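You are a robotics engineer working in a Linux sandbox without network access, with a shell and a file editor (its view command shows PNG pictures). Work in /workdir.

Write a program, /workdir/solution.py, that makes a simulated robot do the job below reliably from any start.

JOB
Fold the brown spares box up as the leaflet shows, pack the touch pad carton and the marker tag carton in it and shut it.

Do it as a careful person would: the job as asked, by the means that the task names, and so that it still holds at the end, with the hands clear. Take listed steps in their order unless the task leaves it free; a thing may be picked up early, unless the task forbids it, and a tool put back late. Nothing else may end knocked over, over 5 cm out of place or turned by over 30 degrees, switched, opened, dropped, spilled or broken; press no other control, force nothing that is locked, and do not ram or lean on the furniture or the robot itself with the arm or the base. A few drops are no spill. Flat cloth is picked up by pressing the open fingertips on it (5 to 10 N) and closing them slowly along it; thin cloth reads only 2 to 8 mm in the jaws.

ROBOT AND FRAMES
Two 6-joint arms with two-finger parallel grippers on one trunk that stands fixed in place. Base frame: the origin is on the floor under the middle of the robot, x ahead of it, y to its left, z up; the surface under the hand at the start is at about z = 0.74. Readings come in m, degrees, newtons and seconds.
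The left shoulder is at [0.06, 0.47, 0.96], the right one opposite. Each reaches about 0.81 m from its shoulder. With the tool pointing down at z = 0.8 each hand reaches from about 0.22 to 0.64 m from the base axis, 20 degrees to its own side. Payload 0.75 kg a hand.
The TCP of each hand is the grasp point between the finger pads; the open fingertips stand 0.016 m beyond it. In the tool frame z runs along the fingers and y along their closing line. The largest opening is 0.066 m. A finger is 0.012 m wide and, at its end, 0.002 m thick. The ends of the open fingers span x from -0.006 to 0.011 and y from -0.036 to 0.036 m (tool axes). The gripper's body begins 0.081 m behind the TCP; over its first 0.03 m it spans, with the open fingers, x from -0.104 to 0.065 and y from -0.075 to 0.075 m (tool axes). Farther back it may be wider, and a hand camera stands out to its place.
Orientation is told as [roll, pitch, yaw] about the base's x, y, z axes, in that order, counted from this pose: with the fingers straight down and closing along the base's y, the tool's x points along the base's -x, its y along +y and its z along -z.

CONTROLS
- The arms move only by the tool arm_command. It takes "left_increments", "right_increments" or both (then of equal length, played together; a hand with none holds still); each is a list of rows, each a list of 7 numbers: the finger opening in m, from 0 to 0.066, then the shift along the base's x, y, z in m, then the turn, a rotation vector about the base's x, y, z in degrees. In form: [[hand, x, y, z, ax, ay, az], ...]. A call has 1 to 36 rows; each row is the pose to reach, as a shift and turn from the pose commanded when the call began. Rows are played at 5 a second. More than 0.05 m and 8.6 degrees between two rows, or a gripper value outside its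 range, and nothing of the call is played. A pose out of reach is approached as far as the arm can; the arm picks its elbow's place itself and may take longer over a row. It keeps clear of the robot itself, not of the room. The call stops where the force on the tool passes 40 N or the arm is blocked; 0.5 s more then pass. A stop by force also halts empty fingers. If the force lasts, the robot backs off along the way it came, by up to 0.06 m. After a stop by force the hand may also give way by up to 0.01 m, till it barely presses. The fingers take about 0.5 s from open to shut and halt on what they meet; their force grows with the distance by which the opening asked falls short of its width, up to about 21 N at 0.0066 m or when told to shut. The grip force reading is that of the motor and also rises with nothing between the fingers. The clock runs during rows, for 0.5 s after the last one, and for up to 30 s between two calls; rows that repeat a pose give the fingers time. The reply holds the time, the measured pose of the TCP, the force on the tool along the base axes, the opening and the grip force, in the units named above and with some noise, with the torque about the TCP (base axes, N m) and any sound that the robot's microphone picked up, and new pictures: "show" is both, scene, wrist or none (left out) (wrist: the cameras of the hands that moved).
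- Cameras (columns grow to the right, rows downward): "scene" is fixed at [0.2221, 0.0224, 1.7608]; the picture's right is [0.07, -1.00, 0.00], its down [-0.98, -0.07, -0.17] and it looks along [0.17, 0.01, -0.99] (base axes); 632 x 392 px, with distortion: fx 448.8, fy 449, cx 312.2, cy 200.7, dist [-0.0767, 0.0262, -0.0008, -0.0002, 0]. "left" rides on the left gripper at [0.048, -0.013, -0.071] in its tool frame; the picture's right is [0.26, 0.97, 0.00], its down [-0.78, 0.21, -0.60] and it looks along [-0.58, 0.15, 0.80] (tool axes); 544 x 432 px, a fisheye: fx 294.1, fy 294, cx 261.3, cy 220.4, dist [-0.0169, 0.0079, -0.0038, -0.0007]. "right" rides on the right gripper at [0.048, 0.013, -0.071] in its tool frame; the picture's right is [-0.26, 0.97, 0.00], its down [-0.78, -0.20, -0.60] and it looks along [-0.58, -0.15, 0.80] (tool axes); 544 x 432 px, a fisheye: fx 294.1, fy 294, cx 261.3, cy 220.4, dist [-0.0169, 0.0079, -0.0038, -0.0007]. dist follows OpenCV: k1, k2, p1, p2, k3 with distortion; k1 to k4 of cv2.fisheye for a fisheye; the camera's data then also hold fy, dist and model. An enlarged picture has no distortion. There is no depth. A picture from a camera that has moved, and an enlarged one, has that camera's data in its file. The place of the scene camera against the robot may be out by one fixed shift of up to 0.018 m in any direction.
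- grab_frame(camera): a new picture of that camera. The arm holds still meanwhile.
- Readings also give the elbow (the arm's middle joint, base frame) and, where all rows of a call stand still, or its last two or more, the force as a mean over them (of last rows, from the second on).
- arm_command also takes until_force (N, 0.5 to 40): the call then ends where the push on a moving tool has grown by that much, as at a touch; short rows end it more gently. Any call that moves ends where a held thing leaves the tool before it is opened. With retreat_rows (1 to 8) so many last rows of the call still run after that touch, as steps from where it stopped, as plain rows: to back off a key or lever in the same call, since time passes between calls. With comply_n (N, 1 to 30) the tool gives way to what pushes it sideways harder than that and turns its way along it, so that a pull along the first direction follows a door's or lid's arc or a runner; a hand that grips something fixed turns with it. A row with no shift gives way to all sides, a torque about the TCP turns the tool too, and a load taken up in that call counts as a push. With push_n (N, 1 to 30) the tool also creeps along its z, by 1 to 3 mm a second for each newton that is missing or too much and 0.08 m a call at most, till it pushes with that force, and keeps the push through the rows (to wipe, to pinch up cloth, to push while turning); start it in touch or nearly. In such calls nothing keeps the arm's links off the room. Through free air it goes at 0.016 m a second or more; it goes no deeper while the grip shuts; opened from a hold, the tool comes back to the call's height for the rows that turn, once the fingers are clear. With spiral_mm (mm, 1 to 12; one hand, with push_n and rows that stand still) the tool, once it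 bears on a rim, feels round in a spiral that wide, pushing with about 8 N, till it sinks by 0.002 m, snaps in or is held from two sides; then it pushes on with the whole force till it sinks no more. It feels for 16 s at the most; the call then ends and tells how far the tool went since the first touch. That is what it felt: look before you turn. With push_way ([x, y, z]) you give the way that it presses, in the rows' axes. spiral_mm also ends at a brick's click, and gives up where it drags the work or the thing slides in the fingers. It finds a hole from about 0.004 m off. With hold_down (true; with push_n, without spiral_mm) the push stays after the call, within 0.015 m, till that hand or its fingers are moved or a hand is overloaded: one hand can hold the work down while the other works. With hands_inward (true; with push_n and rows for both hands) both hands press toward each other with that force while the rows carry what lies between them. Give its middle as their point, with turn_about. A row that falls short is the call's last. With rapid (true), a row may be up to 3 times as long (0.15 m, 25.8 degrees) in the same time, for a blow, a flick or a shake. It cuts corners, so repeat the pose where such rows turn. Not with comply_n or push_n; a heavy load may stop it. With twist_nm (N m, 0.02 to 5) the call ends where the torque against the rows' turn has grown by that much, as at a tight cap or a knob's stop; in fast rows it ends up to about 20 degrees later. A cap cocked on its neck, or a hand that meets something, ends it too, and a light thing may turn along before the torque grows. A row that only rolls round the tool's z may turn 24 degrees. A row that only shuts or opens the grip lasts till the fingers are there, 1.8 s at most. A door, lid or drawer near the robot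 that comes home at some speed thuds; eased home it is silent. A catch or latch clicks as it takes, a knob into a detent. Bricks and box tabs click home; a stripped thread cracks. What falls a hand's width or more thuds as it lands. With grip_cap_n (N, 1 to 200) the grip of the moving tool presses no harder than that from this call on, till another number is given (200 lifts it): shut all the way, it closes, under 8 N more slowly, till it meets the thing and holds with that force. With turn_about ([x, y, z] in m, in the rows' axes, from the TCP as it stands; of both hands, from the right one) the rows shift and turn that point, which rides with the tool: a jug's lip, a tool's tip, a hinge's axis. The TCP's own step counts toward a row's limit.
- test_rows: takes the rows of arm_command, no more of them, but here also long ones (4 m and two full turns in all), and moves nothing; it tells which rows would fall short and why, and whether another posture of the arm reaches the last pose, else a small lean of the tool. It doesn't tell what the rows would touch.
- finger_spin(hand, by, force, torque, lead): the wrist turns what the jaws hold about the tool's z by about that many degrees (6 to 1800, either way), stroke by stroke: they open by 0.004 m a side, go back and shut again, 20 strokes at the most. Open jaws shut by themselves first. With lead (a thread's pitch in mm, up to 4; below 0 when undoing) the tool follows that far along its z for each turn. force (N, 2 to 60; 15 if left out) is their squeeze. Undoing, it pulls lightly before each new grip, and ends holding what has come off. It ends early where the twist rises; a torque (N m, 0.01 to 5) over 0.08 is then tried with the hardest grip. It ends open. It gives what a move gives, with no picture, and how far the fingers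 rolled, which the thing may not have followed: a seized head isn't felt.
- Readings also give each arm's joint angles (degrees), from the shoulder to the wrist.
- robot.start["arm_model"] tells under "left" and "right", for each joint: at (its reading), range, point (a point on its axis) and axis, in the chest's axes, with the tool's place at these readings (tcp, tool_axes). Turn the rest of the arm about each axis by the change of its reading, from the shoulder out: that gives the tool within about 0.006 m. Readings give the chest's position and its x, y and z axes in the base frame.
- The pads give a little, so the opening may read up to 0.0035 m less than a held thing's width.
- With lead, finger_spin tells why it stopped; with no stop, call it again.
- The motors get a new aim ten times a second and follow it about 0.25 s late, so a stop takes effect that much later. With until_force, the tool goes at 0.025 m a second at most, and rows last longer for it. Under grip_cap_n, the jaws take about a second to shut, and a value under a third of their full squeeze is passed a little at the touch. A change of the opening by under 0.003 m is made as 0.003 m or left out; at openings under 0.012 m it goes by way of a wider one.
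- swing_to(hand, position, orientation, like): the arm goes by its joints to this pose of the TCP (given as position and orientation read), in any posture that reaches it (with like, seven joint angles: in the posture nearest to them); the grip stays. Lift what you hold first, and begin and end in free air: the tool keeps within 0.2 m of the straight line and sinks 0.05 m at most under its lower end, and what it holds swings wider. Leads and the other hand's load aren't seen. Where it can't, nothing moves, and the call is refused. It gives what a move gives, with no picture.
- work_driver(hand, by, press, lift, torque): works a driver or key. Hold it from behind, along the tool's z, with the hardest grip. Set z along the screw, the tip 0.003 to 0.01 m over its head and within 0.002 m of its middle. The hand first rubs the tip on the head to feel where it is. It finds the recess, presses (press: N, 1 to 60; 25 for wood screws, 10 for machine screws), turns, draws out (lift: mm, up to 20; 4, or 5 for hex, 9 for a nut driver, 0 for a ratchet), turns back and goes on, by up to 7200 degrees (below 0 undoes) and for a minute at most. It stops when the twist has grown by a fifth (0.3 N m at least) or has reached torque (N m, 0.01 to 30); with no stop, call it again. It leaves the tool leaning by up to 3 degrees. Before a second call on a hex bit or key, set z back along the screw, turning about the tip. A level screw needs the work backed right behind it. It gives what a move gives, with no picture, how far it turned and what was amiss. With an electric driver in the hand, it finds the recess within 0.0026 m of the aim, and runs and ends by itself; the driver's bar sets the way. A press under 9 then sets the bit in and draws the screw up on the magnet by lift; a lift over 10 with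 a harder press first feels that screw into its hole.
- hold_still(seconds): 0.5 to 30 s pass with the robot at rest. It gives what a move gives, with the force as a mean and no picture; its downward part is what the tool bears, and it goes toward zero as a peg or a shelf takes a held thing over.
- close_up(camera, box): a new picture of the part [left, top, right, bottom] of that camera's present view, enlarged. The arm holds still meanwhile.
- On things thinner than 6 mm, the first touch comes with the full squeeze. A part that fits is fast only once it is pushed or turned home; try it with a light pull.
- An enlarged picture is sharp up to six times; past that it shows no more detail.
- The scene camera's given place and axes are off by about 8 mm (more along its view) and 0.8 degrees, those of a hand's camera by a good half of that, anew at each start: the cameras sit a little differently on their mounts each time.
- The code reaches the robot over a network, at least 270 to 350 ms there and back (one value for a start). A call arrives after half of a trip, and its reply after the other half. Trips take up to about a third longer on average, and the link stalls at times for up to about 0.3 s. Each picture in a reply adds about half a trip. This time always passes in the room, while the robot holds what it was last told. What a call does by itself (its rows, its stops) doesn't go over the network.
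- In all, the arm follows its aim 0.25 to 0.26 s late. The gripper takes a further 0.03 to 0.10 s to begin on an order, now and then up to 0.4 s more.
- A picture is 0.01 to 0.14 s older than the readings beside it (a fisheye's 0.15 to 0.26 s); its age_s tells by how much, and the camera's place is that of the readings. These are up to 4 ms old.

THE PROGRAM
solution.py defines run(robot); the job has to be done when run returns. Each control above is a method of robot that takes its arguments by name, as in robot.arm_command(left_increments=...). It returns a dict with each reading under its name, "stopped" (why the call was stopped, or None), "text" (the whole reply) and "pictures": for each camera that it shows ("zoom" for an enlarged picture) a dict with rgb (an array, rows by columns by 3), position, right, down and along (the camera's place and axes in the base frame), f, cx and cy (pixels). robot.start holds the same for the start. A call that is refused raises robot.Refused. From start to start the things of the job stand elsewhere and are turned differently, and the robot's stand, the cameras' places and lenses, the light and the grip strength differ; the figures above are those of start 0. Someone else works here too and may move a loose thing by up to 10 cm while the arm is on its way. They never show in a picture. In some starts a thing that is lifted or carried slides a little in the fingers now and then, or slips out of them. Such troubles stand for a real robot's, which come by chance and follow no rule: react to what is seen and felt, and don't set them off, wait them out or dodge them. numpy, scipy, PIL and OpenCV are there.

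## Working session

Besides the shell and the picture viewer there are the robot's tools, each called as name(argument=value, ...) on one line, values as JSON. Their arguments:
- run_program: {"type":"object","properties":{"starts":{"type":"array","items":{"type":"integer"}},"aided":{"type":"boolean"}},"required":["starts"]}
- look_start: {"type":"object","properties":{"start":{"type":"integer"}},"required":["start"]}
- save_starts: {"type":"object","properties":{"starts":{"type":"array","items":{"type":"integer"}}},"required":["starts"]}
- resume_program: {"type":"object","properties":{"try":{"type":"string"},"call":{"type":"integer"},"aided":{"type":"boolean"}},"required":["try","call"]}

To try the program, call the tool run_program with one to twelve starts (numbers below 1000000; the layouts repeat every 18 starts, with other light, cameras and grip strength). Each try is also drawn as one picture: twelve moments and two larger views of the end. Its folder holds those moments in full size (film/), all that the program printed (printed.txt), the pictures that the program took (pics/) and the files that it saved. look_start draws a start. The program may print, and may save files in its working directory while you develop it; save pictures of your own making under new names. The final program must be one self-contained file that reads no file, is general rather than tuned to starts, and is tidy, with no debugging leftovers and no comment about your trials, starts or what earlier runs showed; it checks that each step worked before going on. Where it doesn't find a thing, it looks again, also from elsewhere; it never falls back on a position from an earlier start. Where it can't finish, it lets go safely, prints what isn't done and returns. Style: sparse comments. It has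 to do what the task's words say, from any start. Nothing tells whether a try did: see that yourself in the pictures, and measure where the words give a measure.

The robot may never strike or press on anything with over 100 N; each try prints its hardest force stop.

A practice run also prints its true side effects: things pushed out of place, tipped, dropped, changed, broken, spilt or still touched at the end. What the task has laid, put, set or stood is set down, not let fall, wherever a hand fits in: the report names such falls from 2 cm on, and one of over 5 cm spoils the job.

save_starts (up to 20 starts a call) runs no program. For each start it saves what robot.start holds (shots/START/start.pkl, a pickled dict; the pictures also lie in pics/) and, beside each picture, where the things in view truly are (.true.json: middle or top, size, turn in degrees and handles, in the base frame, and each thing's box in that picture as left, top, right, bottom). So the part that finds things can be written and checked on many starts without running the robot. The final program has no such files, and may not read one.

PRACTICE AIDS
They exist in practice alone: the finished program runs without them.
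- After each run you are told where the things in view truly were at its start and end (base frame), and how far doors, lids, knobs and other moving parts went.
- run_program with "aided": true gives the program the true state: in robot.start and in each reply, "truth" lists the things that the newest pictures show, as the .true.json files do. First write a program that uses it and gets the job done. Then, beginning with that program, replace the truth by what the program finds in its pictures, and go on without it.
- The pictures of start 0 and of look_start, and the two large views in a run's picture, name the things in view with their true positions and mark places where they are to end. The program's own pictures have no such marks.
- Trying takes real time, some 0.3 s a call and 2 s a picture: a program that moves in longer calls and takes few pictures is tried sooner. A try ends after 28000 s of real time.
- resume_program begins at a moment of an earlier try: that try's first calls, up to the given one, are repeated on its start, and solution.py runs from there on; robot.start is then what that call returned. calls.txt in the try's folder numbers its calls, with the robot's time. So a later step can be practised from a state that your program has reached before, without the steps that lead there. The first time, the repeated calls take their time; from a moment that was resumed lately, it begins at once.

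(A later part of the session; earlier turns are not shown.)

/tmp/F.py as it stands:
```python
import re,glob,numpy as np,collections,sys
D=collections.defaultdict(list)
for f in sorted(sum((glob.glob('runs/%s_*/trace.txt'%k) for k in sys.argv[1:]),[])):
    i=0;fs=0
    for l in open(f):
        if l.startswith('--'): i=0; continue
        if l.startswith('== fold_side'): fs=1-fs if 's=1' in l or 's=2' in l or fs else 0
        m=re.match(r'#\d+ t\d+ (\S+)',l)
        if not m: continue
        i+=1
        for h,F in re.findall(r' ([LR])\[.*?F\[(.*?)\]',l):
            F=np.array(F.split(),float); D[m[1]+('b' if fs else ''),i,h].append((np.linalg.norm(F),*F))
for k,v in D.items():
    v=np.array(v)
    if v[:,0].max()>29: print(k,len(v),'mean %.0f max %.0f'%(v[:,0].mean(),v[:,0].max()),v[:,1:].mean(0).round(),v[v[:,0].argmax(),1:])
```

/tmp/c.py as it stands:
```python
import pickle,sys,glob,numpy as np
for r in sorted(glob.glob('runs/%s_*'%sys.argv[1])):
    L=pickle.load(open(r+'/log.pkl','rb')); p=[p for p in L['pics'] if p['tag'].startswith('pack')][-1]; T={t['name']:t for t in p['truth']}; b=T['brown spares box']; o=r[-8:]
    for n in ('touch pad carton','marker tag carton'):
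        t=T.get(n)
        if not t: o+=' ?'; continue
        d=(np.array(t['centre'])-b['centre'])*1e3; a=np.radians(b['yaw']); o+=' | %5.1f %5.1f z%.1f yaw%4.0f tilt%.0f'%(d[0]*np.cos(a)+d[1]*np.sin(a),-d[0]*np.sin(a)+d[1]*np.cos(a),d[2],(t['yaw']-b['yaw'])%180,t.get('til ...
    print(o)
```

```bash
cd /workdir; rm -rf old/src_ctx12; cp -r src old/src_ctx12; python /tmp/c.py 080; python /tmp/F.py 080 | cut -c1-200
```

```text
start118 |  34.0   2.0 z11.0 yaw   0 tilt0 | -34.0  -2.0 z11.0 yaw   0 tilt0
start119 |  35.0   2.0 z11.0 yaw   0 tilt0 | -33.0   0.0 z11.0 yaw   1 tilt0
start120 |  34.0   4.0 z11.0 yaw 179 tilt0 | -33.0   1.0 z11.0 yaw   1 tilt0
start121 |  35.0  -1.6 z11.0 yaw 178 tilt0 | -33.0  -0.4 z11.0 yaw 179 tilt0
start122 |  35.0   1.6 z11.0 yaw   0 tilt0 | -33.0  -0.6 z11.0 yaw   1 tilt0
start123 |  33.0   0.8 z11.0 yaw   1 tilt0 | -33.0  -0.8 z11.0 yaw   1 tilt0
start124 |  33.0   2.4 z11.0 yaw   3 tilt0 | -33.9   3.6 z11.0 yaw   0 tilt0
start125 |  34.0  -1.0 z11.0 yaw   1 tilt0 | -33.0   1.0 z11.0 yaw   0 tilt0
start126 |  34.0   6.0 z11.0 yaw   0 tilt0 | -33.0  -3.0 z11.0 yaw   1 tilt0
start127 |  35.0  -1.6 z11.0 yaw 178 tilt0 | -33.0   0.6 z11.0 yaw   0 tilt0
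start128 |  34.0   0.6 z11.0 yaw   1 tilt0 | -34.0  -1.6 z11.0 yaw 179 tilt0
start129 |  34.0  -1.0 z11.0 yaw   1 tilt0 | -34.0  -1.0 z11.0 yaw   0 tilt0
('fold_side+1', 2, 'L') 12 mean 27 max 36 [-7.  5. 24.] [-19.  15.  26.]
('fold_side+1', 2, 'R') 12 mean 25 max 32 [-7. -7. 23.] [-14. -13.  26.]
('fold_side+1b', 2, 'R') 12 mean 27 max 31 [ -6. -10.  24.] [ -9. -14.  26.]
('fold_side+1b', 3, 'R') 12 mean 25 max 30 [-5. -4. 24.] [-11. -11.  26.]
('fold_side-1', 2, 'L') 12 mean 31 max 36 [-6. 11. 28.] [-7. 13. 33.]
('fold_side-1', 2, 'R') 12 mean 26 max 29 [ 1.  1. 26.] [-1. -4. 29.]
('fold_side-1', 3, 'R') 12 mean 29 max 31 [-8. -8. 26.] [ -8. -13.  27.]
('fold_side-1', 4, 'R') 12 mean 28 max 34 [ -9. -11.  24.] [-12. -14.  28.]
('fold_side-1', 5, 'L') 12 mean 27 max 31 [-8.  9. 24.] [-11.  12.  26.]
('fold_side-1b', 4, 'R') 12 mean 25 max 30 [-15. -10.  16.] [-18. -15.  18.]
```

```bash
cd /workdir && cat src/c_model.py src/e_eyes.py
```

```text
# Shapes

class Slab:
    """A convex flat piece of a part, with samples along the edges of both its faces."""

    def __init__(self, part, corners, thickness=3):
        corners = np.array(corners, float)
        self.part, self.planes, samples = part, [(0, 0, 1, thickness), (0, 0, -1, 0)], []
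        for start, end in zip(corners, np.roll(corners, -1, 0)):
            length = norm(end - start)
            along = (end - start) / length
            out = vec(along[1], -along[0])
            out *= np.sign(out @ (start - corners.mean(0)))
            self.planes.append((*out, 0, out @ start))
            count = int((length - 4) / 5)
            for k in range(count):
                point = start + along * (2 + (length - 4) * (k + 0.5) / count)
                samples += [((*point, z), (*along, 0), (*out, 0), (0, 0, up)) for z, up in ((0, -1), (thickness, 1))]
        self.planes = np.array(self.planes, float)
        self.points, self.along, self.out, self.face = np.array(samples, float).transpose(1, 0, 2)

    def entry(self, eye, targets):
        """At what part of the way to each target the slab is met (infinite if never), and whether on a cut edge."""
        rate = self.planes[:, :3] @ (targets - eye).T + 1e-12
        at = (self.planes[:, 3] - self.planes[:, :3] @ eye)[:, None] / rate
        inward = np.where(rate < 0, at, 0)
        first, last = inward.max(0), np.where(rate > 0, at, np.inf).min(0)
        return np.where(first < last, first, np.inf), inward[:2].max(0) < first


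def render(slabs, poses, eye, targets, behind=(np.inf, 0)):
    """Depth and label of the face that is met first on the way to each target; label 0 for none."""
    depth, label = behind
    for slab in slabs:
        near, on_edge = slab.entry(poses[slab.part].local(eye), poses[slab.part].local(targets))
        label = np.where(near < depth, 2 * list(poses).index(slab.part) + 1 + on_edge, label)
        depth = np.minimum(near, depth)
    return depth, label


def mirrored(half):
    return half + [(-x, y) for x, y in half[::-1]]


FLANK = {1: 'far', -1: 'near'}
END = {1: 'back', -1: 'front'}
FRONT = 'front wall', 'wall top', 'inner wall'

# Panel: the panel that it hangs on, a point of their crease, and the way it extends from there.
CREASES = {
    'front wall': ('floor', (0, -91.6), (0, -1)),
    'wall top': ('front wall', (0, -139.6), (0, -1)),
    'inner wall': ('wall top', (0, -146.5), (0, -1)),
    'back wall': ('floor', (0, 91.6), (0, 1)),
    'lid': ('back wall', (0, 139.7), (0, 1)),
    'flap': ('lid', (0, 312.8), (0, 1)),
    **{f'{flank} side': ('floor', (86.5 * sx, 0), (sx, 0)) for sx, flank in FLANK.items()},
    **{f'{flank} wing': ('lid', (81.8 * sx, 0), (sx, 0)) for sx, flank in FLANK.items()},
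    **{f'{flank} {end} ear': (f'{flank} side', (0, 88.2 * sy), (0, sy))
       for flank in FLANK.values() for sy, end in END.items()},
}
MIDDLE_PANELS = {
    'floor': [(86.5, -91.6), (86.5, 91.6)],
    'front wall': [(88, -139.6), (88, -91.6)],
    'wall top': [(84, -146.5), (84, -139.6)],
    'inner wall': [(81, -193), (83.5, -146.5)],
    'back wall': [(86.7, 91.6), (86.7, 139.7)],
    'lid': [(82.5, 139.7), (82.5, 312.8)],
    'flap': [(77, 312.8), (66, 352.3)],
}
FLANK_PANELS = {
    '{} side': [(86.5, -88.2), (134.8, -88.2), (134.8, 88.2), (86.5, 88.2)],
    '{} front ear': [(90, -88.2), (90, -148.5), (122.5, -148.5), (133, -130), (133, -88.2)],
    '{} back ear': [(90, 88.2), (133, 88.2), (133, 124), (122.5, 143), (90, 143)],
    '{} wing': [(81.8, 146), (88, 147), (95.5, 150.5), (110.6, 167.5), (122, 189), (122, 290.6), (81.8, 305.7)],
    'inner wall': [(30, -193), (33, -196), (62, -196), (65, -193)],
}
BOX_SLABS = [Slab(name, mirrored(half)) for name, half in MIDDLE_PANELS.items()] + [
    Slab(name.format(flank), [(x * sx, y) for x, y in corners])
    for name, corners in FLANK_PANELS.items() for sx, flank in FLANK.items()]


def hanging_on(creases):
    """The slabs that move with these creases."""
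    moved = set(creases)
    for name, (parent, _, _) in CREASES.items():
        if parent in moved:
            moved.add(name)
    return [slab for slab in BOX_SLABS if slab.part in moved]


def outline(slabs, poses):
    return np.vstack([poses[slab.part].world(slab.points) for slab in slabs])


def panels(floor, folds):
    """Pose of each panel, given the floor's pose and the angles of the creases."""
    poses = {'floor': floor}
    for name, (parent, (x, y), (dx, dy)) in CREASES.items():
        angle, crease = folds.get(name, 0), vec(x, y, 1.5)
        turn = rot(dy * angle, -dx * angle)
        poses[name] = poses[parent] * Pose(crease - turn @ crease, turn)
    return poses


@dataclass
class Carton:
    """Size, and colour as the step in warmth and green from the table's."""
    name: str
    width: float
    length: float
    height: float
    hue: tuple


CARD_HUE, WHITE_HUE = (0.8, 0.0), (0.28, 0.0)
CARTONS = (Carton('touch pad carton', 52, 115, 19, (-0.4, 0.35)), Carton('marker tag carton', 50, 100, 18, (1.9, 0.0)))


# Looking

# TCP, lean toward x and y, and yaw of the left hand's views of the flat blank; the right hand's are mirrored.
CALIBRATION_VIEWS = (
    ((340, 200, 140), 10, 0, -90), ((440, 290, 160), 0, 35, -60), ((470, 130, 120), 0, 40, -90),
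    ((400, 130, 110), -35, 0, 0), ((330, 170, 220), 0, 10, 0), ((420, 130, 110), 20, 10, 60),
    ((440, 250, 180), -30, 40, 115), ((420, 250, 130), 15, 30, 140),
)
ARM_SPREAD = vec(1, 1, 1, 2, 2, 3, 3, 3, 3, 0.3, 0.3, 1, 1, 1)
MOUNT_SPREAD = vec(3, 3, 6, 0.5, 0.5, 0.5)
SCENE_SPREAD = vec(12, 12, 12, 0.8, 0.8, 0.8)
FINGER_CORNERS = np.array([(8.5, -33.1, 16), (8.5, 33.1, 16)])


def finger_corners(pictures):
    """Pixels of the open fingertips' inner corners, which stay dark in all pictures of a hand."""
    first, corners = pictures[0], []
    light = np.max([picture.light for picture in pictures], axis=0)
    for inward, corner in zip((0.4, -0.4), first.project(FINGER_CORNERS, first.seat)):
        for image, reach in ((light, 72), (np.exp(light), 20)):
            window = corner + np.dstack(np.meshgrid(*[np.linspace(-reach, reach, 161)] * 2))
            level = sample(image, window)
            dark = window[level < np.percentile(level, 2) * 0.55 + np.percentile(level, 60) * 0.45]
            corner = dark[np.argmax(dark @ (inward, -1))]
        corners.append(corner)
    return np.array(corners)


class Eyes:
    """Takes pictures and knows where the cameras truly are."""

    def __init__(self, robot, arms):
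        self.robot, self.arms = robot, arms
        self.mount = {camera: np.zeros(6) for camera in ('left', 'right', 'scene')}
        self.tints = {camera: [] for camera in self.mount}
        self.scene = self.develop('scene', robot.start['pictures']['scene'])

    @staticmethod
    def place(picture, error, mount):
        """True pose of a picture's camera, given the errors of its arm and of its mount."""
        if picture.source == 'scene':
            return Pose(picture.given.p + mount[:3], rot(*mount[3:]) @ picture.given.R)
        return true_tool(picture.source, picture.joints, error) * picture.seat.nudged(mount)

    def develop(self, source, data):
        picture = Picture(data, self.tints[source])
        picture.source = source
        if source in HANDS:
            picture.joints = joints(source, self.arms.reading(source))
            picture.seat = self.arms.reading(source).inverse() * picture.given
        return self.recall(picture)

    def recall(self, picture):
        picture.camera = self.place(picture, self.arms.error.get(picture.source), self.mount[picture.source])
        return picture

    def from_hands(self, ways, **options):
        """Moves the hands, lets them settle and returns their pictures."""
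        self.arms.go({hand: [*own[:-1], replace(own[-1], wait=2)] for hand, own in ways.items()}, show=True, **options)
        return [self.develop(hand, self.arms.reply['pictures'][hand]) for hand in ways]

    def overview(self):
        self.arms.go({hand: [BASE.way((300, 500 * side, 260), leaning(0, 0, -10 * side), 66, free=True, wait=2)]
                      for hand, side in HANDS.items()}, cap=200)
        return self.develop('scene', self.robot.grab_frame(camera='scene')['pictures']['scene'])

    def close_up(self, points):
        """Enlarged scene picture that holds the points."""
        pixels, size = self.recall(self.scene).project(points), vec(*self.scene.table.shape[::-1])
        corners = np.clip([pixels.min(0) - 12, pixels.max(0) + 12], 0, size - 1)
        reply = self.robot.close_up(camera='scene', box=[int(v) for v in corners.ravel()])
        return self.develop('scene', reply['pictures']['zoom'])

    def calibrate(self, blank):
        """Fits joint offsets and camera mounts to views of the flat blank; returns its pose, or None."""
        pictures = [self.close_up(blank.world([(x, y, 0) for x in (-135, 135) for y in (-196, 352)]))]
        for (x, y, z), to_x, to_y, yaw in CALIBRATION_VIEWS:
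            ways = {hand: [BASE.way((x, y * side, z), leaning(to_x, to_y * side, yaw * side), 66, free=True)]
                    for hand, side in HANDS.items()}
            pictures += self.from_hands(ways)
        return self.adjust(blank, pictures)

    def adjust(self, blank, pictures):
        views = {hand: [picture for picture in pictures if picture.source == hand] for hand in HANDS}
        corners = {hand: finger_corners(own) for hand, own in views.items()}

        def split(change):
            errors = dict(zip(HANDS, change[3:31].reshape(2, 14)))
            return slid(blank, change), errors, dict(zip(self.mount, change[31:].reshape(3, 6)))

        def predict(change):
            pose, errors, mounts = split(change)
            return [self.place(p, errors.get(p.source), mounts[p.source]) for p in pictures], panels(pose, {})

        def fingers(change):
            mounts = split(change)[2]
            return np.ravel([own[0].project(FINGER_CORNERS, own[0].seat.nudged(mounts[hand])) - corners[hand]
                             for hand, own in views.items()])

        spread = np.r_[20, 20, 2, ARM_SPREAD, ARM_SPREAD, MOUNT_SPREAD, MOUNT_SPREAD, SCENE_SPREAD]
        change, contours = fit_edges(pictures, BOX_SLABS, CARD_HUE, predict, spread, (60, 36, 18, 8, 4, 3), fingers)
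        shifts = [abs(contour.shift[contour.found]) for contour in contours]
        if sum(len(shift) > 30 and np.median(shift) < 1.2 for shift in shifts) < 0.7 * len(pictures):
            return None
        pose, self.arms.error, self.mount = split(change)
        return pose
```

```bash
cd /workdir && cat src/d_vis.py; cat src/[a-g]_*.py > solution.py; awk 'length>124' solution.py | wc -l; python -m pyflakes solution.py 2>&1 | head
```

```text
# Pictures

class Picture:
    """A picture with its camera, and its colours as steps in warmth and green from the table's."""

    def __init__(self, data, tints):
        """tints: the table's colour in this camera's pictures so far, which stands in where no table shows."""
        self.data = data
        self.given = Pose(vec(*data['position']) * 1000, np.column_stack([data['right'], data['down'], data['along']]))
        self.camera = self.given
        logs = np.log(cv2.GaussianBlur(data['rgb'].astype(np.float32), (0, 0), 0.7) + 4)
        self.light = logs.mean(2)
        colour = np.dstack([logs[..., 0] - logs[..., 2], logs[..., 1] - (logs[..., 0] + logs[..., 2]) / 2])
        tints.append(self.table_colour(colour[self.light > np.log(60)][::5]))
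        usual = np.median(tints, axis=0)
        self.colour = colour - (tints[-1] if norm(tints[-1] - usual) < 0.08 else usual)
        self.table = (np.linalg.norm(self.colour, axis=2) < 0.13) & (self.light > np.log(40))
        self.sharp = cv2.GaussianBlur(abs(self.light - cv2.GaussianBlur(self.light, (0, 0), 1.5)), (0, 0), 1)

    @staticmethod
    def table_colour(samples):
        """The bluest colour that covers a fair part of the picture."""
        samples = samples[abs(samples[:, 1] - 0.03) < 0.1]
        for warmth in np.arange(-0.6, -0.02, 0.02):
            if (abs(samples[:, 0] - warmth) < 0.04).sum() > 800:
                for _ in range(4):
                    colour = np.median(samples[abs(samples[:, 0] - warmth) < 0.08], axis=0)
                    warmth = colour[0]
                return colour
        return vec(-0.2, 0.03)

    def toward(self, hue):
        """How far each pixel's colour lies from the table's (0) toward a hue (1), and how far aside of that."""
        return self.colour @ hue / norm(hue) ** 2, abs(self.colour @ (-hue[1], hue[0])) / norm(hue)

    def share(self, hue):
        share, aside = self.toward(hue)
        return share, (share > 0.62) & (share < 1.5) & (aside < 0.08 + 0.08 * norm(hue)) & (self.light > np.log(25))

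    def clear(self, pixels):
        return (pixels > 4).all(-1) & (pixels < vec(*self.table.shape[::-1]) - 5).all(-1)

    def project(self, points, camera=None):
        data = self.data
        x, y, z = np.moveaxis((camera or self.camera).local(points), -1, 0)
        k = data.get('dist')
        if data.get('model') == 'fisheye':
            radius = np.hypot(x, y) + 1e-9
            angle = np.minimum(np.arctan2(radius, z), 1.4)
            scale = angle * np.polyval([*k[::-1], 1], angle ** 2) / radius
            x, y = x * scale, y * scale
        else:
            x, y = x / np.maximum(z, 1), y / np.maximum(z, 1)
            if k is not None:
                r2 = np.minimum(x * x + y * y, 2)
                scale = 1 + r2 * (k[0] + r2 * (k[1] + r2 * k[4]))
                x, y = (x * scale + 2 * k[2] * x * y + k[3] * (r2 + 2 * x * x),
                        y * scale + 2 * k[3] * x * y + k[2] * (r2 + 2 * y * y))
        return np.stack([data['cx'] + data['f'] * x, data['cy'] + data.get('fy', data['f']) * y], axis=-1)

    def at(self, image, points):
        return sample(image, self.project(points), 0)


def sample(image, pixels, order=1):
    return map_coordinates(image.astype(np.float32), [pixels[..., 1], pixels[..., 0]], order=order)


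def unit(vectors):
    return vectors / (np.linalg.norm(vectors, axis=-1, keepdims=True) + 1e-12)


class Contour:
    """The samples of a shape's outline against the table that a camera sees."""

    def __init__(self, picture, camera, slabs, poses):
        rows = []
        for index, slab in enumerate(slabs):
            pose = poses[slab.part]
            sight = pose.local(camera.p) - slab.points
            rim = (sight * slab.out).sum(1) * (sight * slab.face).sum(1) < 0
            away = unit(np.cross(slab.along, sight))
            away *= np.sign((away * (slab.out + slab.face)).sum(1, keepdims=True))
            rows.append(np.column_stack([np.full(len(rim), index), slab.points, pose.world(slab.points),
                                         slab.along @ pose.R.T, away @ pose.R.T])[rim])
        index, local, points, along, away = np.split(np.vstack(rows), [1, 4, 7, 10], axis=1)
        pixels = picture.project(points, camera)
        normals = unit(picture.project(points + along, camera) - pixels)[:, ::-1] * (1, -1)
        scale = (normals * (picture.project(points + away, camera) - pixels)).sum(1, keepdims=True)
        seen = picture.clear(pixels)
        for offset in (0.3, 2, 5):
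            seen &= render(slabs, poses, camera.p, points + away * offset / abs(scale))[1] == 0
        self.picture = picture
        self.index, self.local = index[seen, 0].astype(int), local[seen]
        self.pixels, self.normals = pixels[seen], (normals * np.sign(scale))[seen]

    def match(self, hue, reach):
        """Looks across the outline, up to reach pixels either way, for a step from the hue to the table."""
        share, inside = self.picture.share(hue)
        offsets = np.arange(-reach - 3, reach + 3.1, 0.5)
        line = self.pixels[:, None] + self.normals[:, None] * offsets[:, None]
        level, inside, table = sample(share, line), sample(inside, line, 0), sample(self.picture.table, line, 0)
        step = (level[:, 3:-9] - level[:, 9:-3]) * inside[:, :-12] * table[:, 12:] * (1 - 0.2 * abs(offsets[6:-6]) / reach)
        best, rows = step.argmax(1), np.arange(len(step))[:, None]
        near = best[:, None] + np.arange(13)
        blend = (0.8 - level) * np.exp(sample(self.picture.light, line))
        slope = np.maximum(np.diff(blend[rows, near], axis=1), 0) ** 2 + 1e-12
        self.shift = (slope * (offsets[near[:, 1:]] - 0.25)).sum(1) / slope.sum(1)
        self.found = step.max(1, initial=0) > 0.3
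        self.missed = ~self.found & (np.maximum(table.mean(1), inside.mean(1)) > 0.9)

    def misfit(self, camera, turns, shifts):
        """Pixels by which the outline misses the steps found, with each slab turned and shifted as given."""
        index, use = self.index[self.found], self.found
        pixels = self.picture.project(shifts[index] + np.einsum('nij,nj->ni', turns[index], self.local[use]), camera)
        return ((pixels - self.pixels[use]) * self.normals[use]).sum(1) - self.shift[use]


def fit_edges(pictures, slabs, hue, predict, spread, reaches, further=lambda change: ()):
    """Finds the change, of about the given spread, at which predict's cameras and poses match the pictures."""
    change, contours = np.zeros(len(spread)), []
    for reach in reaches:
        cameras, poses = predict(change * spread)
        contours = [Contour(picture, camera, slabs, poses) for picture, camera in zip(pictures, cameras)]
        for contour in contours:
            contour.match(hue, reach)

        def misfit(guess):
            moved, placed = predict(guess * spread)
            turns, shifts = (np.array([getattr(placed[slab.part], key) for slab in slabs]) for key in 'Rp')
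            error = np.concatenate([contour.misfit(camera, turns, shifts) for contour, camera in zip(contours, moved)])
            return np.r_[np.sign(error) * np.sqrt(np.log1p((error * 4 / reach) ** 2)), guess, further(guess * spread)]

        change = least_squares(misfit, change, method='lm', max_nfev=4 * (len(change) + 1)).x
    return change * spread, contours


class Patch:
    """Sight lines of a picture across some points, along which card or table is seen."""

    def __init__(self, picture, points):
        self.eye, middle = picture.camera.p, points.mean(0)
        frame, distance = Pose(self.eye, pointing(middle - self.eye, (0, 1, 0))), norm(middle - self.eye)
        local = frame.local(points)
        spots = local[:, :2] * distance / np.maximum(local[:, 2:], 60)
        low, high = spots.min(0) - 8, spots.max(0) + 8
        cell = max(np.sqrt(np.prod(high - low) / 12000), 0.8)
        grid = np.meshgrid(np.arange(low[0], high[0], cell), np.arange(low[1], high[1], cell), distance)
        targets = frame.world(np.reshape(grid, (3, -1)).T)
        pixels = picture.project(targets)
        share, aside = (sample(image, pixels) for image in picture.toward(CARD_HUE))
        light = sample(picture.light, pixels)
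        known = (share > -0.2) & (share < 1.8) & (aside < 0.14) & (light > np.log(22)) & picture.clear(pixels)
        self.targets, self.card, self.light, self.area = targets[known], share[known] > 0.5, light[known], cell ** 2
        self.sharp = np.minimum(sample(picture.sharp, pixels[known]) / 0.1, 1)

    def mismatch(self, label):
        """Area that the labels do not explain: each face is card of one brightness, and its cut edges show sharply."""
        faces, light = label[self.card], self.light[self.card]
        mean = np.bincount(faces, light, 1) / np.maximum(np.bincount(faces, None, 1), 1)
        shading = np.where(faces > 0, np.minimum(2.2 * (light - mean[faces]) ** 2, 0.8), 1)
        edges = 6 * (0.45 - self.sharp[(label > 0) & (label % 2 == 0)])
        return self.area * (shading.sum() + edges.sum() + (label[~self.card] > 0).sum())


def likeliest(pictures, floor, folds, guesses):
    """The guess at some creases' angles that explains the pictures best; where they tell nothing, the nearest."""
    moving = hanging_on(guesses[0])
    shapes = [panels(floor, {**folds, **guess}) for guess in guesses]
    costs = vec(*(sum(abs(angle - folds[name]) for name, angle in guess.items()) for guess in guesses)) * 4
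    for picture in pictures:
        patch = Patch(picture, np.vstack([outline(moving, poses) for poses in shapes]))
        rest = render([slab for slab in BOX_SLABS if slab not in moving], shapes[0], patch.eye, patch.targets)
        costs += [patch.mismatch(render(moving, poses, patch.eye, patch.targets, rest)[1]) for poses in shapes]
    return guesses[np.argmin(costs)]


def rough_guesses(crease):
    if crease == 'front wall':
        curls = (0, 0), (20, 10), (40, 20), (55, 30), (55, 60), (70, 80), (83, 96)
        return [dict(zip(FRONT, (angle, *curl))) for angle in range(0, 91, 10) for curl in curls]
    if crease == 'back wall':
        return [{crease: a, 'lid': b} for a in range(-2, 91, 10) for b in range(-8, 96, 5)]
    return [{crease: a} for a in range(-45 if 'ear' in crease else -3, 106, 3)]


def agreement(contours):
    """The share of the predicted outline that the pictures confirm, of what they can tell."""
    found, missed = (sum(getattr(contour, kind).sum() for contour in contours) for kind in ('found', 'missed'))
    return found / (found + missed + 5)


def fit_box(pictures, pose, folds, reaches, slabs=BOX_SLABS, play=()):
    """The box's pose and creases, each within about its play, from its outline; and how well they agree with it."""
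    play = dict(play)

    def state(change):
        return slid(pose, change), {**folds, **{name: folds[name] + turn for name, turn in zip(play, change[3:])}}

    def predict(change):
        return [picture.camera for picture in pictures], panels(*state(change))

    change, contours = fit_edges(pictures, slabs, CARD_HUE, predict, vec(15, 15, 4, *play.values()), reaches)
    return *state(change), agreement(contours)


def measure_box(pictures, pose, folds, worked):
    """Like fit_box, where the worked creases may stand at any angle."""
    steady = [slab for slab in BOX_SLABS if slab not in hanging_on(worked)]
    pose, folds, _ = fit_box(pictures, pose, folds, (30, 14, 6, 3), steady)
    play, lone = dict.fromkeys(CREASES, 1), []
    for crease in worked:
        guess = likeliest(pictures, pose, folds, rough_guesses(crease))
        folds.update(guess)
        play.update(dict.fromkeys(guess, 2 if len(guess) == 1 else 6))
        lone += [crease] * (len(guess) == 1)
    pose, folds, fit = fit_box(pictures, pose, folds, (16, 8, 4, 3), play=play)
    for crease in lone:
        folds.update(likeliest(pictures, pose, folds, [{crease: folds[crease] + turn} for turn in range(-3, 4)]))
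    return pose, folds, fit


def table_grid(x, y, half, cell, z=TABLE):
    steps = np.arange(-half, half + 0.1, cell)
    return np.dstack([*np.meshgrid(x + steps, y + steps, indexing='ij'), np.full((len(steps),) * 2, z)])


def search_box(picture, pose, folds, turns):
    """Coarse pose of the box anywhere within reach, from its shape in a view of the whole table."""
    grid = table_grid(400, 0, 650, 5)
    seen = picture.at(picture.share(CARD_HUE)[1], grid) - picture.at(picture.table, grid)
    patch = table_grid(*pose.p[:2], 380, 5)
    shape = render(BOX_SLABS, panels(pose, folds), picture.camera.p, patch.reshape(-1, 3))[1] > 0
    shape = shape.reshape(patch.shape[:2]).astype(np.float32)
    shape = 2 * shape - cv2.dilate(shape, np.ones((9, 9)))
    score, cell, turn = best_match(seen, shape, turns)
    return Pose.on_table(*grid[cell][:2], heading(pose.R[:, 0]) + turn) if score > 0.25 else None


def best_match(maps, shapes, turns):
    """Score, cell and turn at which the shapes fit the maps best."""
    middle, found = len(shapes) // 2, []
    for turn in turns:
        turned = cv2.warpAffine(shapes, cv2.getRotationMatrix2D((middle, middle), turn, 1), shapes.shape[:2])
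        _, score, _, (col, row) = cv2.minMaxLoc(cv2.matchTemplate(maps, turned, cv2.TM_CCORR))
        found.append((score / abs(shapes).sum(), (row + middle, col + middle), turn))
    return max(found)


def search_carton(pictures, carton, middle, reach, rises=(0,), needed=0.42):
    """Pose of a carton near a point, or a rise above that, from its white label and coloured rim; or None."""
    x, y, _ = abs(table_grid(0, 0, 64, 2)).transpose(2, 0, 1)
    label, top = (np.clip(np.minimum(carton.width * kx - x, carton.length * ky - y) / 2 + 0.5, 0, 1)
                  for kx, ky in ((0.4, 0.42), (0.5, 0.5)))
    shapes = np.dstack([2 * label - top, 2 * top - 2.5 * label]).astype(np.float32)
    found = []
    for picture, rise in product(pictures, rises):
        grid = table_grid(*middle[:2], reach + 64, 2, middle[2] + carton.height + rise)
        pixels = picture.project(grid)
        known = picture.clear(pixels) & (sample(picture.light, pixels) > np.log(32))
        share, aside = (sample(image, pixels) for image in picture.toward(carton.hue))
        glare = np.percentile(np.r_[picture.light[picture.table], 6], 40) + 0.25
        white = np.linalg.norm(picture.colour - WHITE_HUE, axis=2) < 0.26
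        white &= ~picture.table | (picture.light > min(glare, 5.5))
        rim = np.where(aside < 0.25 + 0.15 * share, np.clip(5 * share - 2, -1, 1), -1)
        maps = np.dstack([2 * sample(white, pixels) - 1, rim]) * known[..., None]
        found.append((*best_match(maps.astype(np.float32), shapes, range(0, 180, 3)), rise))
    score, cell, turn, rise = max(found)
    return Pose((*grid[cell][:2], middle[2] + rise), rot(z=turn)) if score > needed else None


def clutter(picture):
    """Points all over whatever stands on the table, and points beyond its edges."""
    grid = table_grid(400, 0, 600, 5)
    table = picture.at(picture.table, grid).astype(np.uint8)
    hull = cv2.convexHull(cv2.findNonZero(cv2.morphologyEx(table, cv2.MORPH_OPEN, np.ones((9, 9)))))
    top = cv2.erode(cv2.fillConvexPoly(np.zeros_like(table), hull, 1), np.ones((9, 9)))
    taken = cv2.morphologyEx(top * (1 - table), cv2.MORPH_OPEN, np.ones((3, 3)))
    return grid[::2, ::2][taken[::2, ::2] > 0], grid[::2, ::2][top[::2, ::2] == 0]


0
python3.13: No module named pyflakes
```

```bash
cd /workdir; cmp solution.py <(cat src/[a-g]_*.py) && grep -n -i -E "truth|pickle|open\(|start [0-9]|try [0-9]" solution.py; wc -l solution.py; md5sum solution.py
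```

```text
1433:            self.reopen()
1504:    def reopen(self):
1603 solution.py
4d6b4e31c076c42b675f3025f9ef494d  solution.py
```

run_program(starts=[200,201,202,203,204,205,206,207,208,209])

```text
start 200: the program ran to its end; ended at 766 s after 182 calls; force stops 0; side effects: none; picture: runs/081_start200/film.png
truly, at the start (base frame, m): brown spares box middle [0.493, -0.015, 0.741], turned 12.0 degrees; touch pad carton middle [0.372, -0.286, 0.749], turned -77.0 degrees; brown spares box inside top [0.492, -0.014, 0.743], turned 12.0 degrees; marker tag carton middle [0.53, -0.281, 0.749], turned -49.0 degrees; tennis ball middle [0.404, -0.461, 0.777], turned -118.0 degrees; brown spares box left back ear middle [0.361, 0.074, 0.741], turned to 0.0 degrees (shut 90.0, open 0.0); brown spares box left side middle [0.384, -0.038, 0.741], turned to 0.0 degrees (shut 90.0, open 0.0); small black dish middle [0.404, -0.461, 0.75], turned -118.0 degrees; brown spares box back wall middle [0.469, 0.098, 0.741], turned to -0.0 degrees (shut 90.0, open 0.0); brown spares box left lid wing middle [0.346, 0.188, 0.741], turned to 0.0 degrees (shut 90.0, open 0.0); brown spares box lid middle [0.446, 0.206, 0.741], turned to 0.0 degrees (shut 90.0, open 0.0); brown spares box left front ear middle [0.409, -0.153, 0.741], turned to -0.0 degrees (shut 90.0, open 0.0); brown spares box front wall middle [0.517, -0.128, 0.741], turned to -0.0 degrees (shut 90.0, open 0.0); brown spares box inner wall middle [0.528, -0.182, 0.741], turned to 0.0 degrees (shut 90.0, open 0.0); brown spares box right back ear middle [0.577, 0.121, 0.741], turned to 0.0 degrees (shut 90.0, open 0.0); brown spares box right side middle [0.601, 0.008, 0.741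], turned to 0.0 degrees (shut 90.0, open 0.0)
truly, at the end (base frame, m): brown spares box middle [0.396, 0.028, 0.741], turned 0.0 degrees; brown spares box wall top middle [0.396, -0.06, 0.79], turned to 83.2 degrees (shut 90.0, open 0.0); brown spares box front wall middle [0.396, -0.064, 0.766], turned to 89.4 degrees (shut 90.0, open 0.0); brown spares box lid flap middle [0.396, -0.052, 0.77], turned to 87.0 degrees (shut 90.0, open 0.0); brown spares box inner wall middle [0.396, -0.056, 0.767], turned to 95.9 degrees (shut 90.0, open 0.0); tennis ball middle [0.404, -0.461, 0.777], turned -118.0 degrees; brown spares box lid middle [0.396, 0.035, 0.79], turned to 92.6 degrees (shut 90.0, open 0.0); brown spares box left lid wing middle [0.314, 0.032, 0.771], turned to 90.9 degrees (shut 90.0, open 0.0); brown spares box left side middle [0.309, 0.028, 0.766], turned to 89.7 degrees (shut 90.0, open 0.0); small black dish middle [0.404, -0.461, 0.75], turned -118.0 degrees; brown spares box right lid wing middle [0.478, 0.033, 0.771], turned to 90.6 degrees (shut 90.0, open 0.0); brown spares box right side middle [0.483, 0.029, 0.766], turned to 89.2 degrees (shut 90.0, open 0.0); brown spares box back wall middle [0.396, 0.121, 0.766], turned to 87.4 degrees (shut 90.0, open 0.0)
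truly, parts that move: brown spares box left back ear turns from 90 (shut) to 0 (open) degrees: 0 at the start, -54.7 to 158.8 on the way, 89.5 at the end; brown spares box left side turns from 90 (shut) to 0 (open) degrees: 0 at the start, 0 to 153.6 on the way, 89.7 at the end; brown spares box back wall turns from 90 (shut) to 0 (open) degrees: -0 at the start, -2.3 to 90.6 on the way, 87.4 at the end; brown spares box left lid wing turns from 90 (shut) to 0 (open) degrees: 0 at the start, 0 to 152.6 on the way, 90.9 at the end; brown spares box lid turns from 90 (shut) to 0 (open) degrees: 0 at the start, -3.2 to 92.6 on the way, 92.6 at the end; brown spares box left front ear turns from 90 (shut) to 0 (open) degrees: -0 at the start, -54.7 to 152.3 on the way, 89.6 at the end; brown spares box front wall turns from 90 (shut) to 0 (open) degrees: -0 at the start, -0 to 90.6 on the way, 89.4 at the end; brown spares box inner wall turns from 90 (shut) to 0 (open) degrees: 0 at the start, 0 to 109.7 on the way, 95.9 at the end
The box is folded, packed and shut.

start 201: the program ran to its end; ended at 793 s after 194 calls; force stops 0; side effects: none; picture: runs/081_start201/film.png
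truly, at the start (base frame, m): brown spares box middle [0.466, 0.038, 0.741], turned 15.0 degrees; touch pad carton middle [0.341, -0.302, 0.749], turned -11.0 degrees; brown spares box inside top [0.466, 0.04, 0.743], turned 15.0 degrees; marker tag carton middle [0.533, -0.267, 0.749], turned -124.0 degrees; brown spares box left back ear middle [0.329, 0.12, 0.741], turned to 0.0 degrees (shut 90.0, open 0.0); brown spares box left side middle [0.359, 0.009, 0.741], turned to 0.0 degrees (shut 90.0, open 0.0); brown spares box back wall middle [0.435, 0.15, 0.741], turned to -0.0 degrees (shut 90.0, open 0.0); brown spares box left lid wing middle [0.308, 0.232, 0.741], turned to 0.0 degrees (shut 90.0, open 0.0); brown spares box left front ear middle [0.391, -0.105, 0.741], turned to -0.0 degrees (shut 90.0, open 0.0); brown spares box lid middle [0.406, 0.256, 0.741], turned to 0.0 degrees (shut 90.0, open 0.0); brown spares box front wall middle [0.497, -0.074, 0.741], turned to -0.0 degrees (shut 90.0, open 0.0); tennis ball middle [0.479, -0.414, 0.777], turned -64.0 degrees; brown spares box right back ear middle [0.542, 0.178, 0.741], turned to 0.0 degrees (shut 90.0, open 0.0); brown spares box right side middle [0.573, 0.067, 0.741], turned to 0.0 degrees (shut 90.0, open 0.0); brown spares box wall top middle [0.504, -0.1, 0.741], turned to -0.0 degrees (shut 90.0, open 0.0); small black dish middle [0.479, -0.414, 0.75], turned -64.0 degrees
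truly, at the end (base frame, m): brown spares box middle [0.41, 0.036, 0.741], turned 1.0 degrees; brown spares box inside top [0.41, 0.038, 0.743], turned 1.0 degrees; brown spares box wall top middle [0.411, -0.052, 0.79], turned to 82.2 degrees (shut 90.0, open 0.0); brown spares box front wall middle [0.411, -0.055, 0.766], turned to 89.4 degrees (shut 90.0, open 0.0); brown spares box lid flap middle [0.411, -0.044, 0.771], turned to 87.1 degrees (shut 90.0, open 0.0); brown spares box inner wall middle [0.411, -0.048, 0.767], turned to 96.9 degrees (shut 90.0, open 0.0); tennis ball middle [0.479, -0.414, 0.777], turned -64.0 degrees; brown spares box lid middle [0.41, 0.043, 0.79], turned to 92.4 degrees (shut 90.0, open 0.0); brown spares box left lid wing middle [0.328, 0.039, 0.771], turned to 90.9 degrees (shut 90.0, open 0.0); brown spares box left side middle [0.323, 0.035, 0.766], turned to 89.8 degrees (shut 90.0, open 0.0); small black dish middle [0.479, -0.414, 0.75], turned -64.0 degrees; brown spares box right lid wing middle [0.492, 0.041, 0.771], turned to 90.7 degrees (shut 90.0, open 0.0); brown spares box right side middle [0.497, 0.038, 0.766], turned to 89.2 degrees (shut 90.0, open 0.0); brown spares box back wall middle [0.408, 0.129, 0.766], turned to 87.4 degrees (shut 90.0, open 0.0)
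truly, parts that move: brown spares box left back ear turns from 90 (shut) to 0 (open) degrees: 0 at the start, -42 to 157.3 on the way, 89.4 at the end; brown spares box left side turns from 90 (shut) to 0 (open) degrees: 0 at the start, 0 to 150.2 on the way, 89.8 at the end; brown spares box back wall turns from 90 (shut) to 0 (open) degrees: -0 at the start, -2.3 to 90.8 on the way, 87.4 at the end; brown spares box left lid wing turns from 90 (shut) to 0 (open) degrees: 0 at the start, 0 to 152.4 on the way, 90.9 at the end; brown spares box left front ear turns from 90 (shut) to 0 (open) degrees: -0 at the start, -42.1 to 154.2 on the way, 89.6 at the end; brown spares box lid turns from 90 (shut) to 0 (open) degrees: 0 at the start, -5.8 to 92.4 on the way, 92.4 at the end; brown spares box front wall turns from 90 (shut) to 0 (open) degrees: -0 at the start, -0 to 90.6 on the way, 89.4 at the end; brown spares box right back ear turns from 90 (shut) to 0 (open) degrees: 0 at the start, -27.4 to 160 on the way, 89.5 at the end
Looking again, since the marker tag carton is not squarely in the fingers.
The box is folded, packed and shut.

start 202: the program ran to its end; ended at 751 s after 180 calls; force stops 0; side effects: none; picture: runs/081_start202/film.png
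truly, at the start (base frame, m): brown spares box middle [0.466, -0.054, 0.741], turned 3.0 degrees; touch pad carton middle [0.294, -0.288, 0.749], turned -1.0 degrees; brown spares box inside top [0.466, -0.052, 0.743], turned 3.0 degrees; marker tag carton middle [0.435, -0.336, 0.749], turned -111.0 degrees; brown spares box left back ear middle [0.351, 0.056, 0.741], turned to 0.0 degrees (shut 90.0, open 0.0); brown spares box left side middle [0.356, -0.059, 0.741], turned to 0.0 degrees (shut 90.0, open 0.0); brown spares box back wall middle [0.461, 0.062, 0.741], turned to -0.0 degrees (shut 90.0, open 0.0); brown spares box left lid wing middle [0.355, 0.171, 0.741], turned to 0.0 degrees (shut 90.0, open 0.0); brown spares box lid middle [0.456, 0.172, 0.741], turned to 0.0 degrees (shut 90.0, open 0.0); brown spares box left front ear middle [0.361, -0.176, 0.741], turned to -0.0 degrees (shut 90.0, open 0.0); tennis ball middle [0.366, -0.453, 0.777], turned -96.0 degrees; brown spares box front wall middle [0.471, -0.17, 0.741], turned to -0.0 degrees (shut 90.0, open 0.0); brown spares box right back ear middle [0.571, 0.066, 0.741], turned to 0.0 degrees (shut 90.0, open 0.0); brown spares box right side middle [0.577, -0.049, 0.741], turned to 0.0 degrees (shut 90.0, open 0.0); small black dish middle [0.366, -0.453, 0.75], turned -96.0 degrees; brown spares box wall top middle [0.473, -0.197, 0.741], turned to -0.0 degrees (shut 90.0, open 0.0)
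truly, at the end (base frame, m): brown spares box middle [0.401, 0.031, 0.741], turned 0.0 degrees; brown spares box wall top middle [0.4, -0.057, 0.79], turned to 82.0 degrees (shut 90.0, open 0.0); brown spares box front wall middle [0.4, -0.061, 0.766], turned to 89.4 degrees (shut 90.0, open 0.0); brown spares box inner wall middle [0.4, -0.053, 0.767], turned to 97.1 degrees (shut 90.0, open 0.0); brown spares box lid flap middle [0.4, -0.049, 0.77], turned to 87.2 degrees (shut 90.0, open 0.0); tennis ball middle [0.366, -0.453, 0.777], turned -96.0 degrees; brown spares box lid middle [0.401, 0.038, 0.789], turned to 92.5 degrees (shut 90.0, open 0.0); brown spares box left lid wing middle [0.32, 0.036, 0.771], turned to 92.2 degrees (shut 90.0, open 0.0); brown spares box left side middle [0.314, 0.032, 0.766], turned to 89.5 degrees (shut 90.0, open 0.0); small black dish middle [0.366, -0.453, 0.75], turned -96.0 degrees; brown spares box right lid wing middle [0.482, 0.034, 0.771], turned to 92.3 degrees (shut 90.0, open 0.0); brown spares box right side middle [0.488, 0.03, 0.766], turned to 89.2 degrees (shut 90.0, open 0.0); brown spares box back wall middle [0.402, 0.124, 0.766], turned to 87.5 degrees (shut 90.0, open 0.0)
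truly, parts that move: brown spares box left back ear turns from 90 (shut) to 0 (open) degrees: 0 at the start, -32.3 to 158.2 on the way, 90 at the end; brown spares box left side turns from 90 (shut) to 0 (open) degrees: 0 at the start, 0 to 147.8 on the way, 89.5 at the end; brown spares box back wall turns from 90 (shut) to 0 (open) degrees: -0 at the start, -2.2 to 90.6 on the way, 87.5 at the end; brown spares box left lid wing turns from 90 (shut) to 0 (open) degrees: 0 at the start, -0.2 to 154.6 on the way, 92.2 at the end; brown spares box lid turns from 90 (shut) to 0 (open) degrees: 0 at the start, -2.1 to 92.5 on the way, 92.5 at the end; brown spares box left front ear turns from 90 (shut) to 0 (open) degrees: -0 at the start, -32.4 to 153.3 on the way, 89.6 at the end; brown spares box front wall turns from 90 (shut) to 0 (open) degrees: -0 at the start, -0 to 90.5 on the way, 89.4 at the end; brown spares box right back ear turns from 90 (shut) to 0 (open) degrees: 0 at the start, -27.4 to 160.4 on the way, 90.4 at the end
The box is folded, packed and shut.

start 203: the program ran to its end; ended at 789 s after 190 calls; force stops 0; side effects: none; picture: runs/081_start203/film.png
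truly, at the start (base frame, m): brown spares box middle [0.474, -0.013, 0.741], turned 14.0 degrees; touch pad carton middle [0.345, -0.231, 0.749], turned -115.0 degrees; brown spares box inside top [0.473, -0.012, 0.743], turned 14.0 degrees; marker tag carton middle [0.57, -0.271, 0.749], turned -100.0 degrees; brown spares box left back ear middle [0.339, 0.072, 0.741], turned to 0.0 degrees (shut 90.0, open 0.0); brown spares box left side middle [0.366, -0.04, 0.741], turned to 0.0 degrees (shut 90.0, open 0.0); tennis ball middle [0.348, -0.36, 0.777], turned -57.0 degrees; brown spares box back wall middle [0.446, 0.099, 0.741], turned to -0.0 degrees (shut 90.0, open 0.0); brown spares box left lid wing middle [0.321, 0.186, 0.741], turned to 0.0 degrees (shut 90.0, open 0.0); small black dish middle [0.348, -0.36, 0.75], turned -57.0 degrees; brown spares box lid middle [0.42, 0.207, 0.741], turned to 0.0 degrees (shut 90.0, open 0.0); brown spares box left front ear middle [0.395, -0.154, 0.741], turned to -0.0 degrees (shut 90.0, open 0.0); brown spares box right back ear middle [0.553, 0.125, 0.741], turned to 0.0 degrees (shut 90.0, open 0.0); brown spares box front wall middle [0.501, -0.126, 0.741], turned to -0.0 degrees (shut 90.0, open 0.0); brown spares box right side middle [0.581, 0.013, 0.741], turned to 0.0 degrees (shut 90.0, open 0.0); brown spares box wall top middle [0.508, -0.152, 0.741], turned to -0.0 degrees (shut 90.0, open 0.0)
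truly, at the end (base frame, m): brown spares box middle [0.396, 0.037, 0.741], turned 1.0 degrees; tennis ball middle [0.348, -0.36, 0.777], turned -57.0 degrees; brown spares box wall top middle [0.397, -0.052, 0.79], turned to 82.0 degrees (shut 90.0, open 0.0); brown spares box front wall middle [0.397, -0.055, 0.766], turned to 89.5 degrees (shut 90.0, open 0.0); small black dish middle [0.348, -0.36, 0.75], turned -57.0 degrees; brown spares box lid flap middle [0.397, -0.044, 0.77], turned to 87.1 degrees (shut 90.0, open 0.0); brown spares box inner wall middle [0.397, -0.048, 0.767], turned to 97.1 degrees (shut 90.0, open 0.0); brown spares box lid middle [0.396, 0.044, 0.79], turned to 92.5 degrees (shut 90.0, open 0.0); brown spares box left lid wing middle [0.314, 0.04, 0.771], turned to 90.8 degrees (shut 90.0, open 0.0); brown spares box left side middle [0.31, 0.036, 0.766], turned to 89.9 degrees (shut 90.0, open 0.0); brown spares box right lid wing middle [0.478, 0.041, 0.771], turned to 90.8 degrees (shut 90.0, open 0.0); brown spares box right side middle [0.483, 0.038, 0.766], turned to 89.2 degrees (shut 90.0, open 0.0); brown spares box back wall middle [0.395, 0.129, 0.766], turned to 87.4 degrees (shut 90.0, open 0.0)
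truly, parts that move: brown spares box left back ear turns from 90 (shut) to 0 (open) degrees: 0 at the start, -26.7 to 160.2 on the way, 89.4 at the end; brown spares box left side turns from 90 (shut) to 0 (open) degrees: 0 at the start, 0 to 145.8 on the way, 89.9 at the end; brown spares box back wall turns from 90 (shut) to 0 (open) degrees: -0 at the start, -2.4 to 90.6 on the way, 87.4 at the end; brown spares box left lid wing turns from 90 (shut) to 0 (open) degrees: 0 at the start, -0.1 to 152.5 on the way, 90.8 at the end; brown spares box lid turns from 90 (shut) to 0 (open) degrees: 0 at the start, -5.3 to 92.5 on the way, 92.5 at the end; brown spares box left front ear turns from 90 (shut) to 0 (open) degrees: -0 at the start, -26.7 to 152.6 on the way, 89.6 at the end; brown spares box right back ear turns from 90 (shut) to 0 (open) degrees: 0 at the start, -31.8 to 159.9 on the way, 89.5 at the end; brown spares box front wall turns from 90 (shut) to 0 (open) degrees: -0 at the start, -0 to 90.6 on the way, 89.5 at the end
Looking again, since the marker tag carton is not squarely in the fingers.
The box is folded, packed and shut.

start 204: the program ran to its end; ended at 767 s after 183 calls; force stops 1, the hardest at 40 N; side effects: none; picture: runs/081_start204/film.png
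truly, at the start (base frame, m): brown spares box middle [0.402, 0.001, 0.741], turned -6.0 degrees; touch pad carton middle [0.426, -0.279, 0.749], turned 4.0 degrees; brown spares box inside top [0.402, 0.002, 0.743], turned -6.0 degrees; marker tag carton middle [0.544, -0.3, 0.749], turned 107.0 degrees; tennis ball middle [0.47, -0.424, 0.777], turned -85.0 degrees; small black dish middle [0.47, -0.424, 0.75], turned -85.0 degrees; brown spares box left side middle [0.292, 0.012, 0.741], turned to 0.0 degrees (shut 90.0, open 0.0); brown spares box left back ear middle [0.304, 0.127, 0.741], turned to 0.0 degrees (shut 90.0, open 0.0); brown spares box inner wall middle [0.384, -0.168, 0.741], turned to 0.0 degrees (shut 90.0, open 0.0); brown spares box back wall middle [0.414, 0.116, 0.741], turned to -0.0 degrees (shut 90.0, open 0.0); brown spares box wall top middle [0.387, -0.142, 0.741], turned to -0.0 degrees (shut 90.0, open 0.0); brown spares box left front ear middle [0.28, -0.105, 0.741], turned to -0.0 degrees (shut 90.0, open 0.0); brown spares box front wall middle [0.39, -0.114, 0.741], turned to -0.0 degrees (shut 90.0, open 0.0); brown spares box right front ear middle [0.5, -0.127, 0.741], turned to -0.0 degrees (shut 90.0, open 0.0); brown spares box left lid wing middle [0.325, 0.239, 0.741], turned to 0.0 degrees (shut 90.0, open 0.0); brown spares box lid middle [0.425, 0.226, 0.741], turned to 0.0 degrees (shut 90.0, open 0.0)
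truly, at the end (base frame, m): brown spares box wall top middle [0.405, -0.058, 0.79], turned to 81.1 degrees (shut 90.0, open 0.0); brown spares box front wall middle [0.405, -0.062, 0.766], turned to 89.5 degrees (shut 90.0, open 0.0); brown spares box lid flap middle [0.405, -0.05, 0.77], turned to 87.3 degrees (shut 90.0, open 0.0); brown spares box inner wall middle [0.405, -0.055, 0.767], turned to 97.9 degrees (shut 90.0, open 0.0); tennis ball middle [0.47, -0.424, 0.777], turned -85.0 degrees; brown spares box lid middle [0.404, 0.037, 0.79], turned to 92.3 degrees (shut 90.0, open 0.0); brown spares box left lid wing middle [0.323, 0.033, 0.771], turned to 91.2 degrees (shut 90.0, open 0.0); brown spares box left side middle [0.318, 0.029, 0.766], turned to 89.7 degrees (shut 90.0, open 0.0); small black dish middle [0.47, -0.424, 0.75], turned -85.0 degrees; brown spares box right side middle [0.491, 0.031, 0.766], turned to 89.2 degrees (shut 90.0, open 0.0); brown spares box back wall middle [0.403, 0.123, 0.766], turned to 87.5 degrees (shut 90.0, open 0.0)
truly, parts that move: brown spares box left side turns from 90 (shut) to 0 (open) degrees: 0 at the start, 0 to 150.9 on the way, 89.7 at the end; brown spares box left back ear turns from 90 (shut) to 0 (open) degrees: 0 at the start, -44.5 to 159.3 on the way, 90.8 at the end; brown spares box inner wall turns from 90 (shut) to 0 (open) degrees: 0 at the start, 0 to 109.6 on the way, 97.9 at the end; brown spares box back wall turns from 90 (shut) to 0 (open) degrees: -0 at the start, -2.3 to 90.6 on the way, 87.5 at the end; brown spares box wall top turns from 90 (shut) to 0 (open) degrees: -0 at the start, -0 to 98.2 on the way, 81.1 at the end; brown spares box left front ear turns from 90 (shut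) to 0 (open) degrees: -0 at the start, -44.6 to 153.6 on the way, 89.6 at the end; brown spares box front wall turns from 90 (shut) to 0 (open) degrees: -0 at the start, -0 to 90.5 on the way, 89.5 at the end; brown spares box right front ear turns from 90 (shut) to 0 (open) degrees: -0 at the start, -30.4 to 155 on the way, 89.6 at the end
Looking again, since stopped in row 6 (right hand): the force on the tool passed its limit at 40 N (the readings are from after the stop); the commanded pose is now the measured one.
The box is folded, packed and shut.

start 205: the program ran to its end; ended at 150 s after 40 calls; force stops 0; side effects: none; picture: runs/081_start205/film.png
truly, at the start (base frame, m): brown spares box middle [0.479, 0.037, 0.741], turned -5.0 degrees; touch pad carton middle [0.389, -0.313, 0.749], turned -165.0 degrees; brown spares box inside top [0.48, 0.039, 0.743], turned -5.0 degrees; marker tag carton middle [0.63, -0.271, 0.749], turned 64.0 degrees; brown spares box left side middle [0.369, 0.048, 0.741], turned to 0.0 degrees (shut 90.0, open 0.0); brown spares box left front ear middle [0.358, -0.069, 0.741], turned to -0.0 degrees (shut 90.0, open 0.0); brown spares box left back ear middle [0.381, 0.163, 0.741], turned to 0.0 degrees (shut 90.0, open 0.0); brown spares box inner wall middle [0.463, -0.132, 0.741], turned to 0.0 degrees (shut 90.0, open 0.0); brown spares box front wall middle [0.468, -0.078, 0.741], turned to -0.0 degrees (shut 90.0, open 0.0); brown spares box back wall middle [0.491, 0.153, 0.741], turned to -0.0 degrees (shut 90.0, open 0.0); brown spares box wall top middle [0.466, -0.105, 0.741], turned to -0.0 degrees (shut 90.0, open 0.0); brown spares box left lid wing middle [0.401, 0.276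, 0.741], turned to 0.0 degrees (shut 90.0, open 0.0); tennis ball middle [0.569, -0.391, 0.777], turned -105.0 degrees; small black dish middle [0.569, -0.391, 0.75], turned -105.0 degrees; brown spares box right side middle [0.59, 0.027, 0.741], turned to 0.0 degrees (shut 90.0, open 0.0); brown spares box lid middle [0.501, 0.263, 0.741], turned to 0.0 degrees (shut 90.0, open 0.0)
truly, at the end (base frame, m): brown spares box middle [0.389, 0.035, 0.742], turned 1.0 degrees; touch pad carton middle [0.389, -0.313, 0.749], turned -165.0 degrees; brown spares box inside top [0.389, 0.037, 0.743], turned 1.0 degrees; marker tag carton middle [0.63, -0.271, 0.749], turned 64.0 degrees; brown spares box lid flap middle [0.385, 0.367, 0.742], turned to 0.3 degrees (shut 90.0, open 0.0); brown spares box left lid wing middle [0.286, 0.263, 0.742], turned to 0.2 degrees (shut 90.0, open 0.0); brown spares box lid middle [0.387, 0.261, 0.741], turned to 0.0 degrees (shut 90.0, open 0.0); tennis ball middle [0.569, -0.391, 0.777], turned -105.0 degrees; small black dish middle [0.569, -0.391, 0.75], turned -105.0 degrees; brown spares box right lid wing middle [0.487, 0.266, 0.742], turned to 0.2 degrees (shut 90.0, open 0.0)
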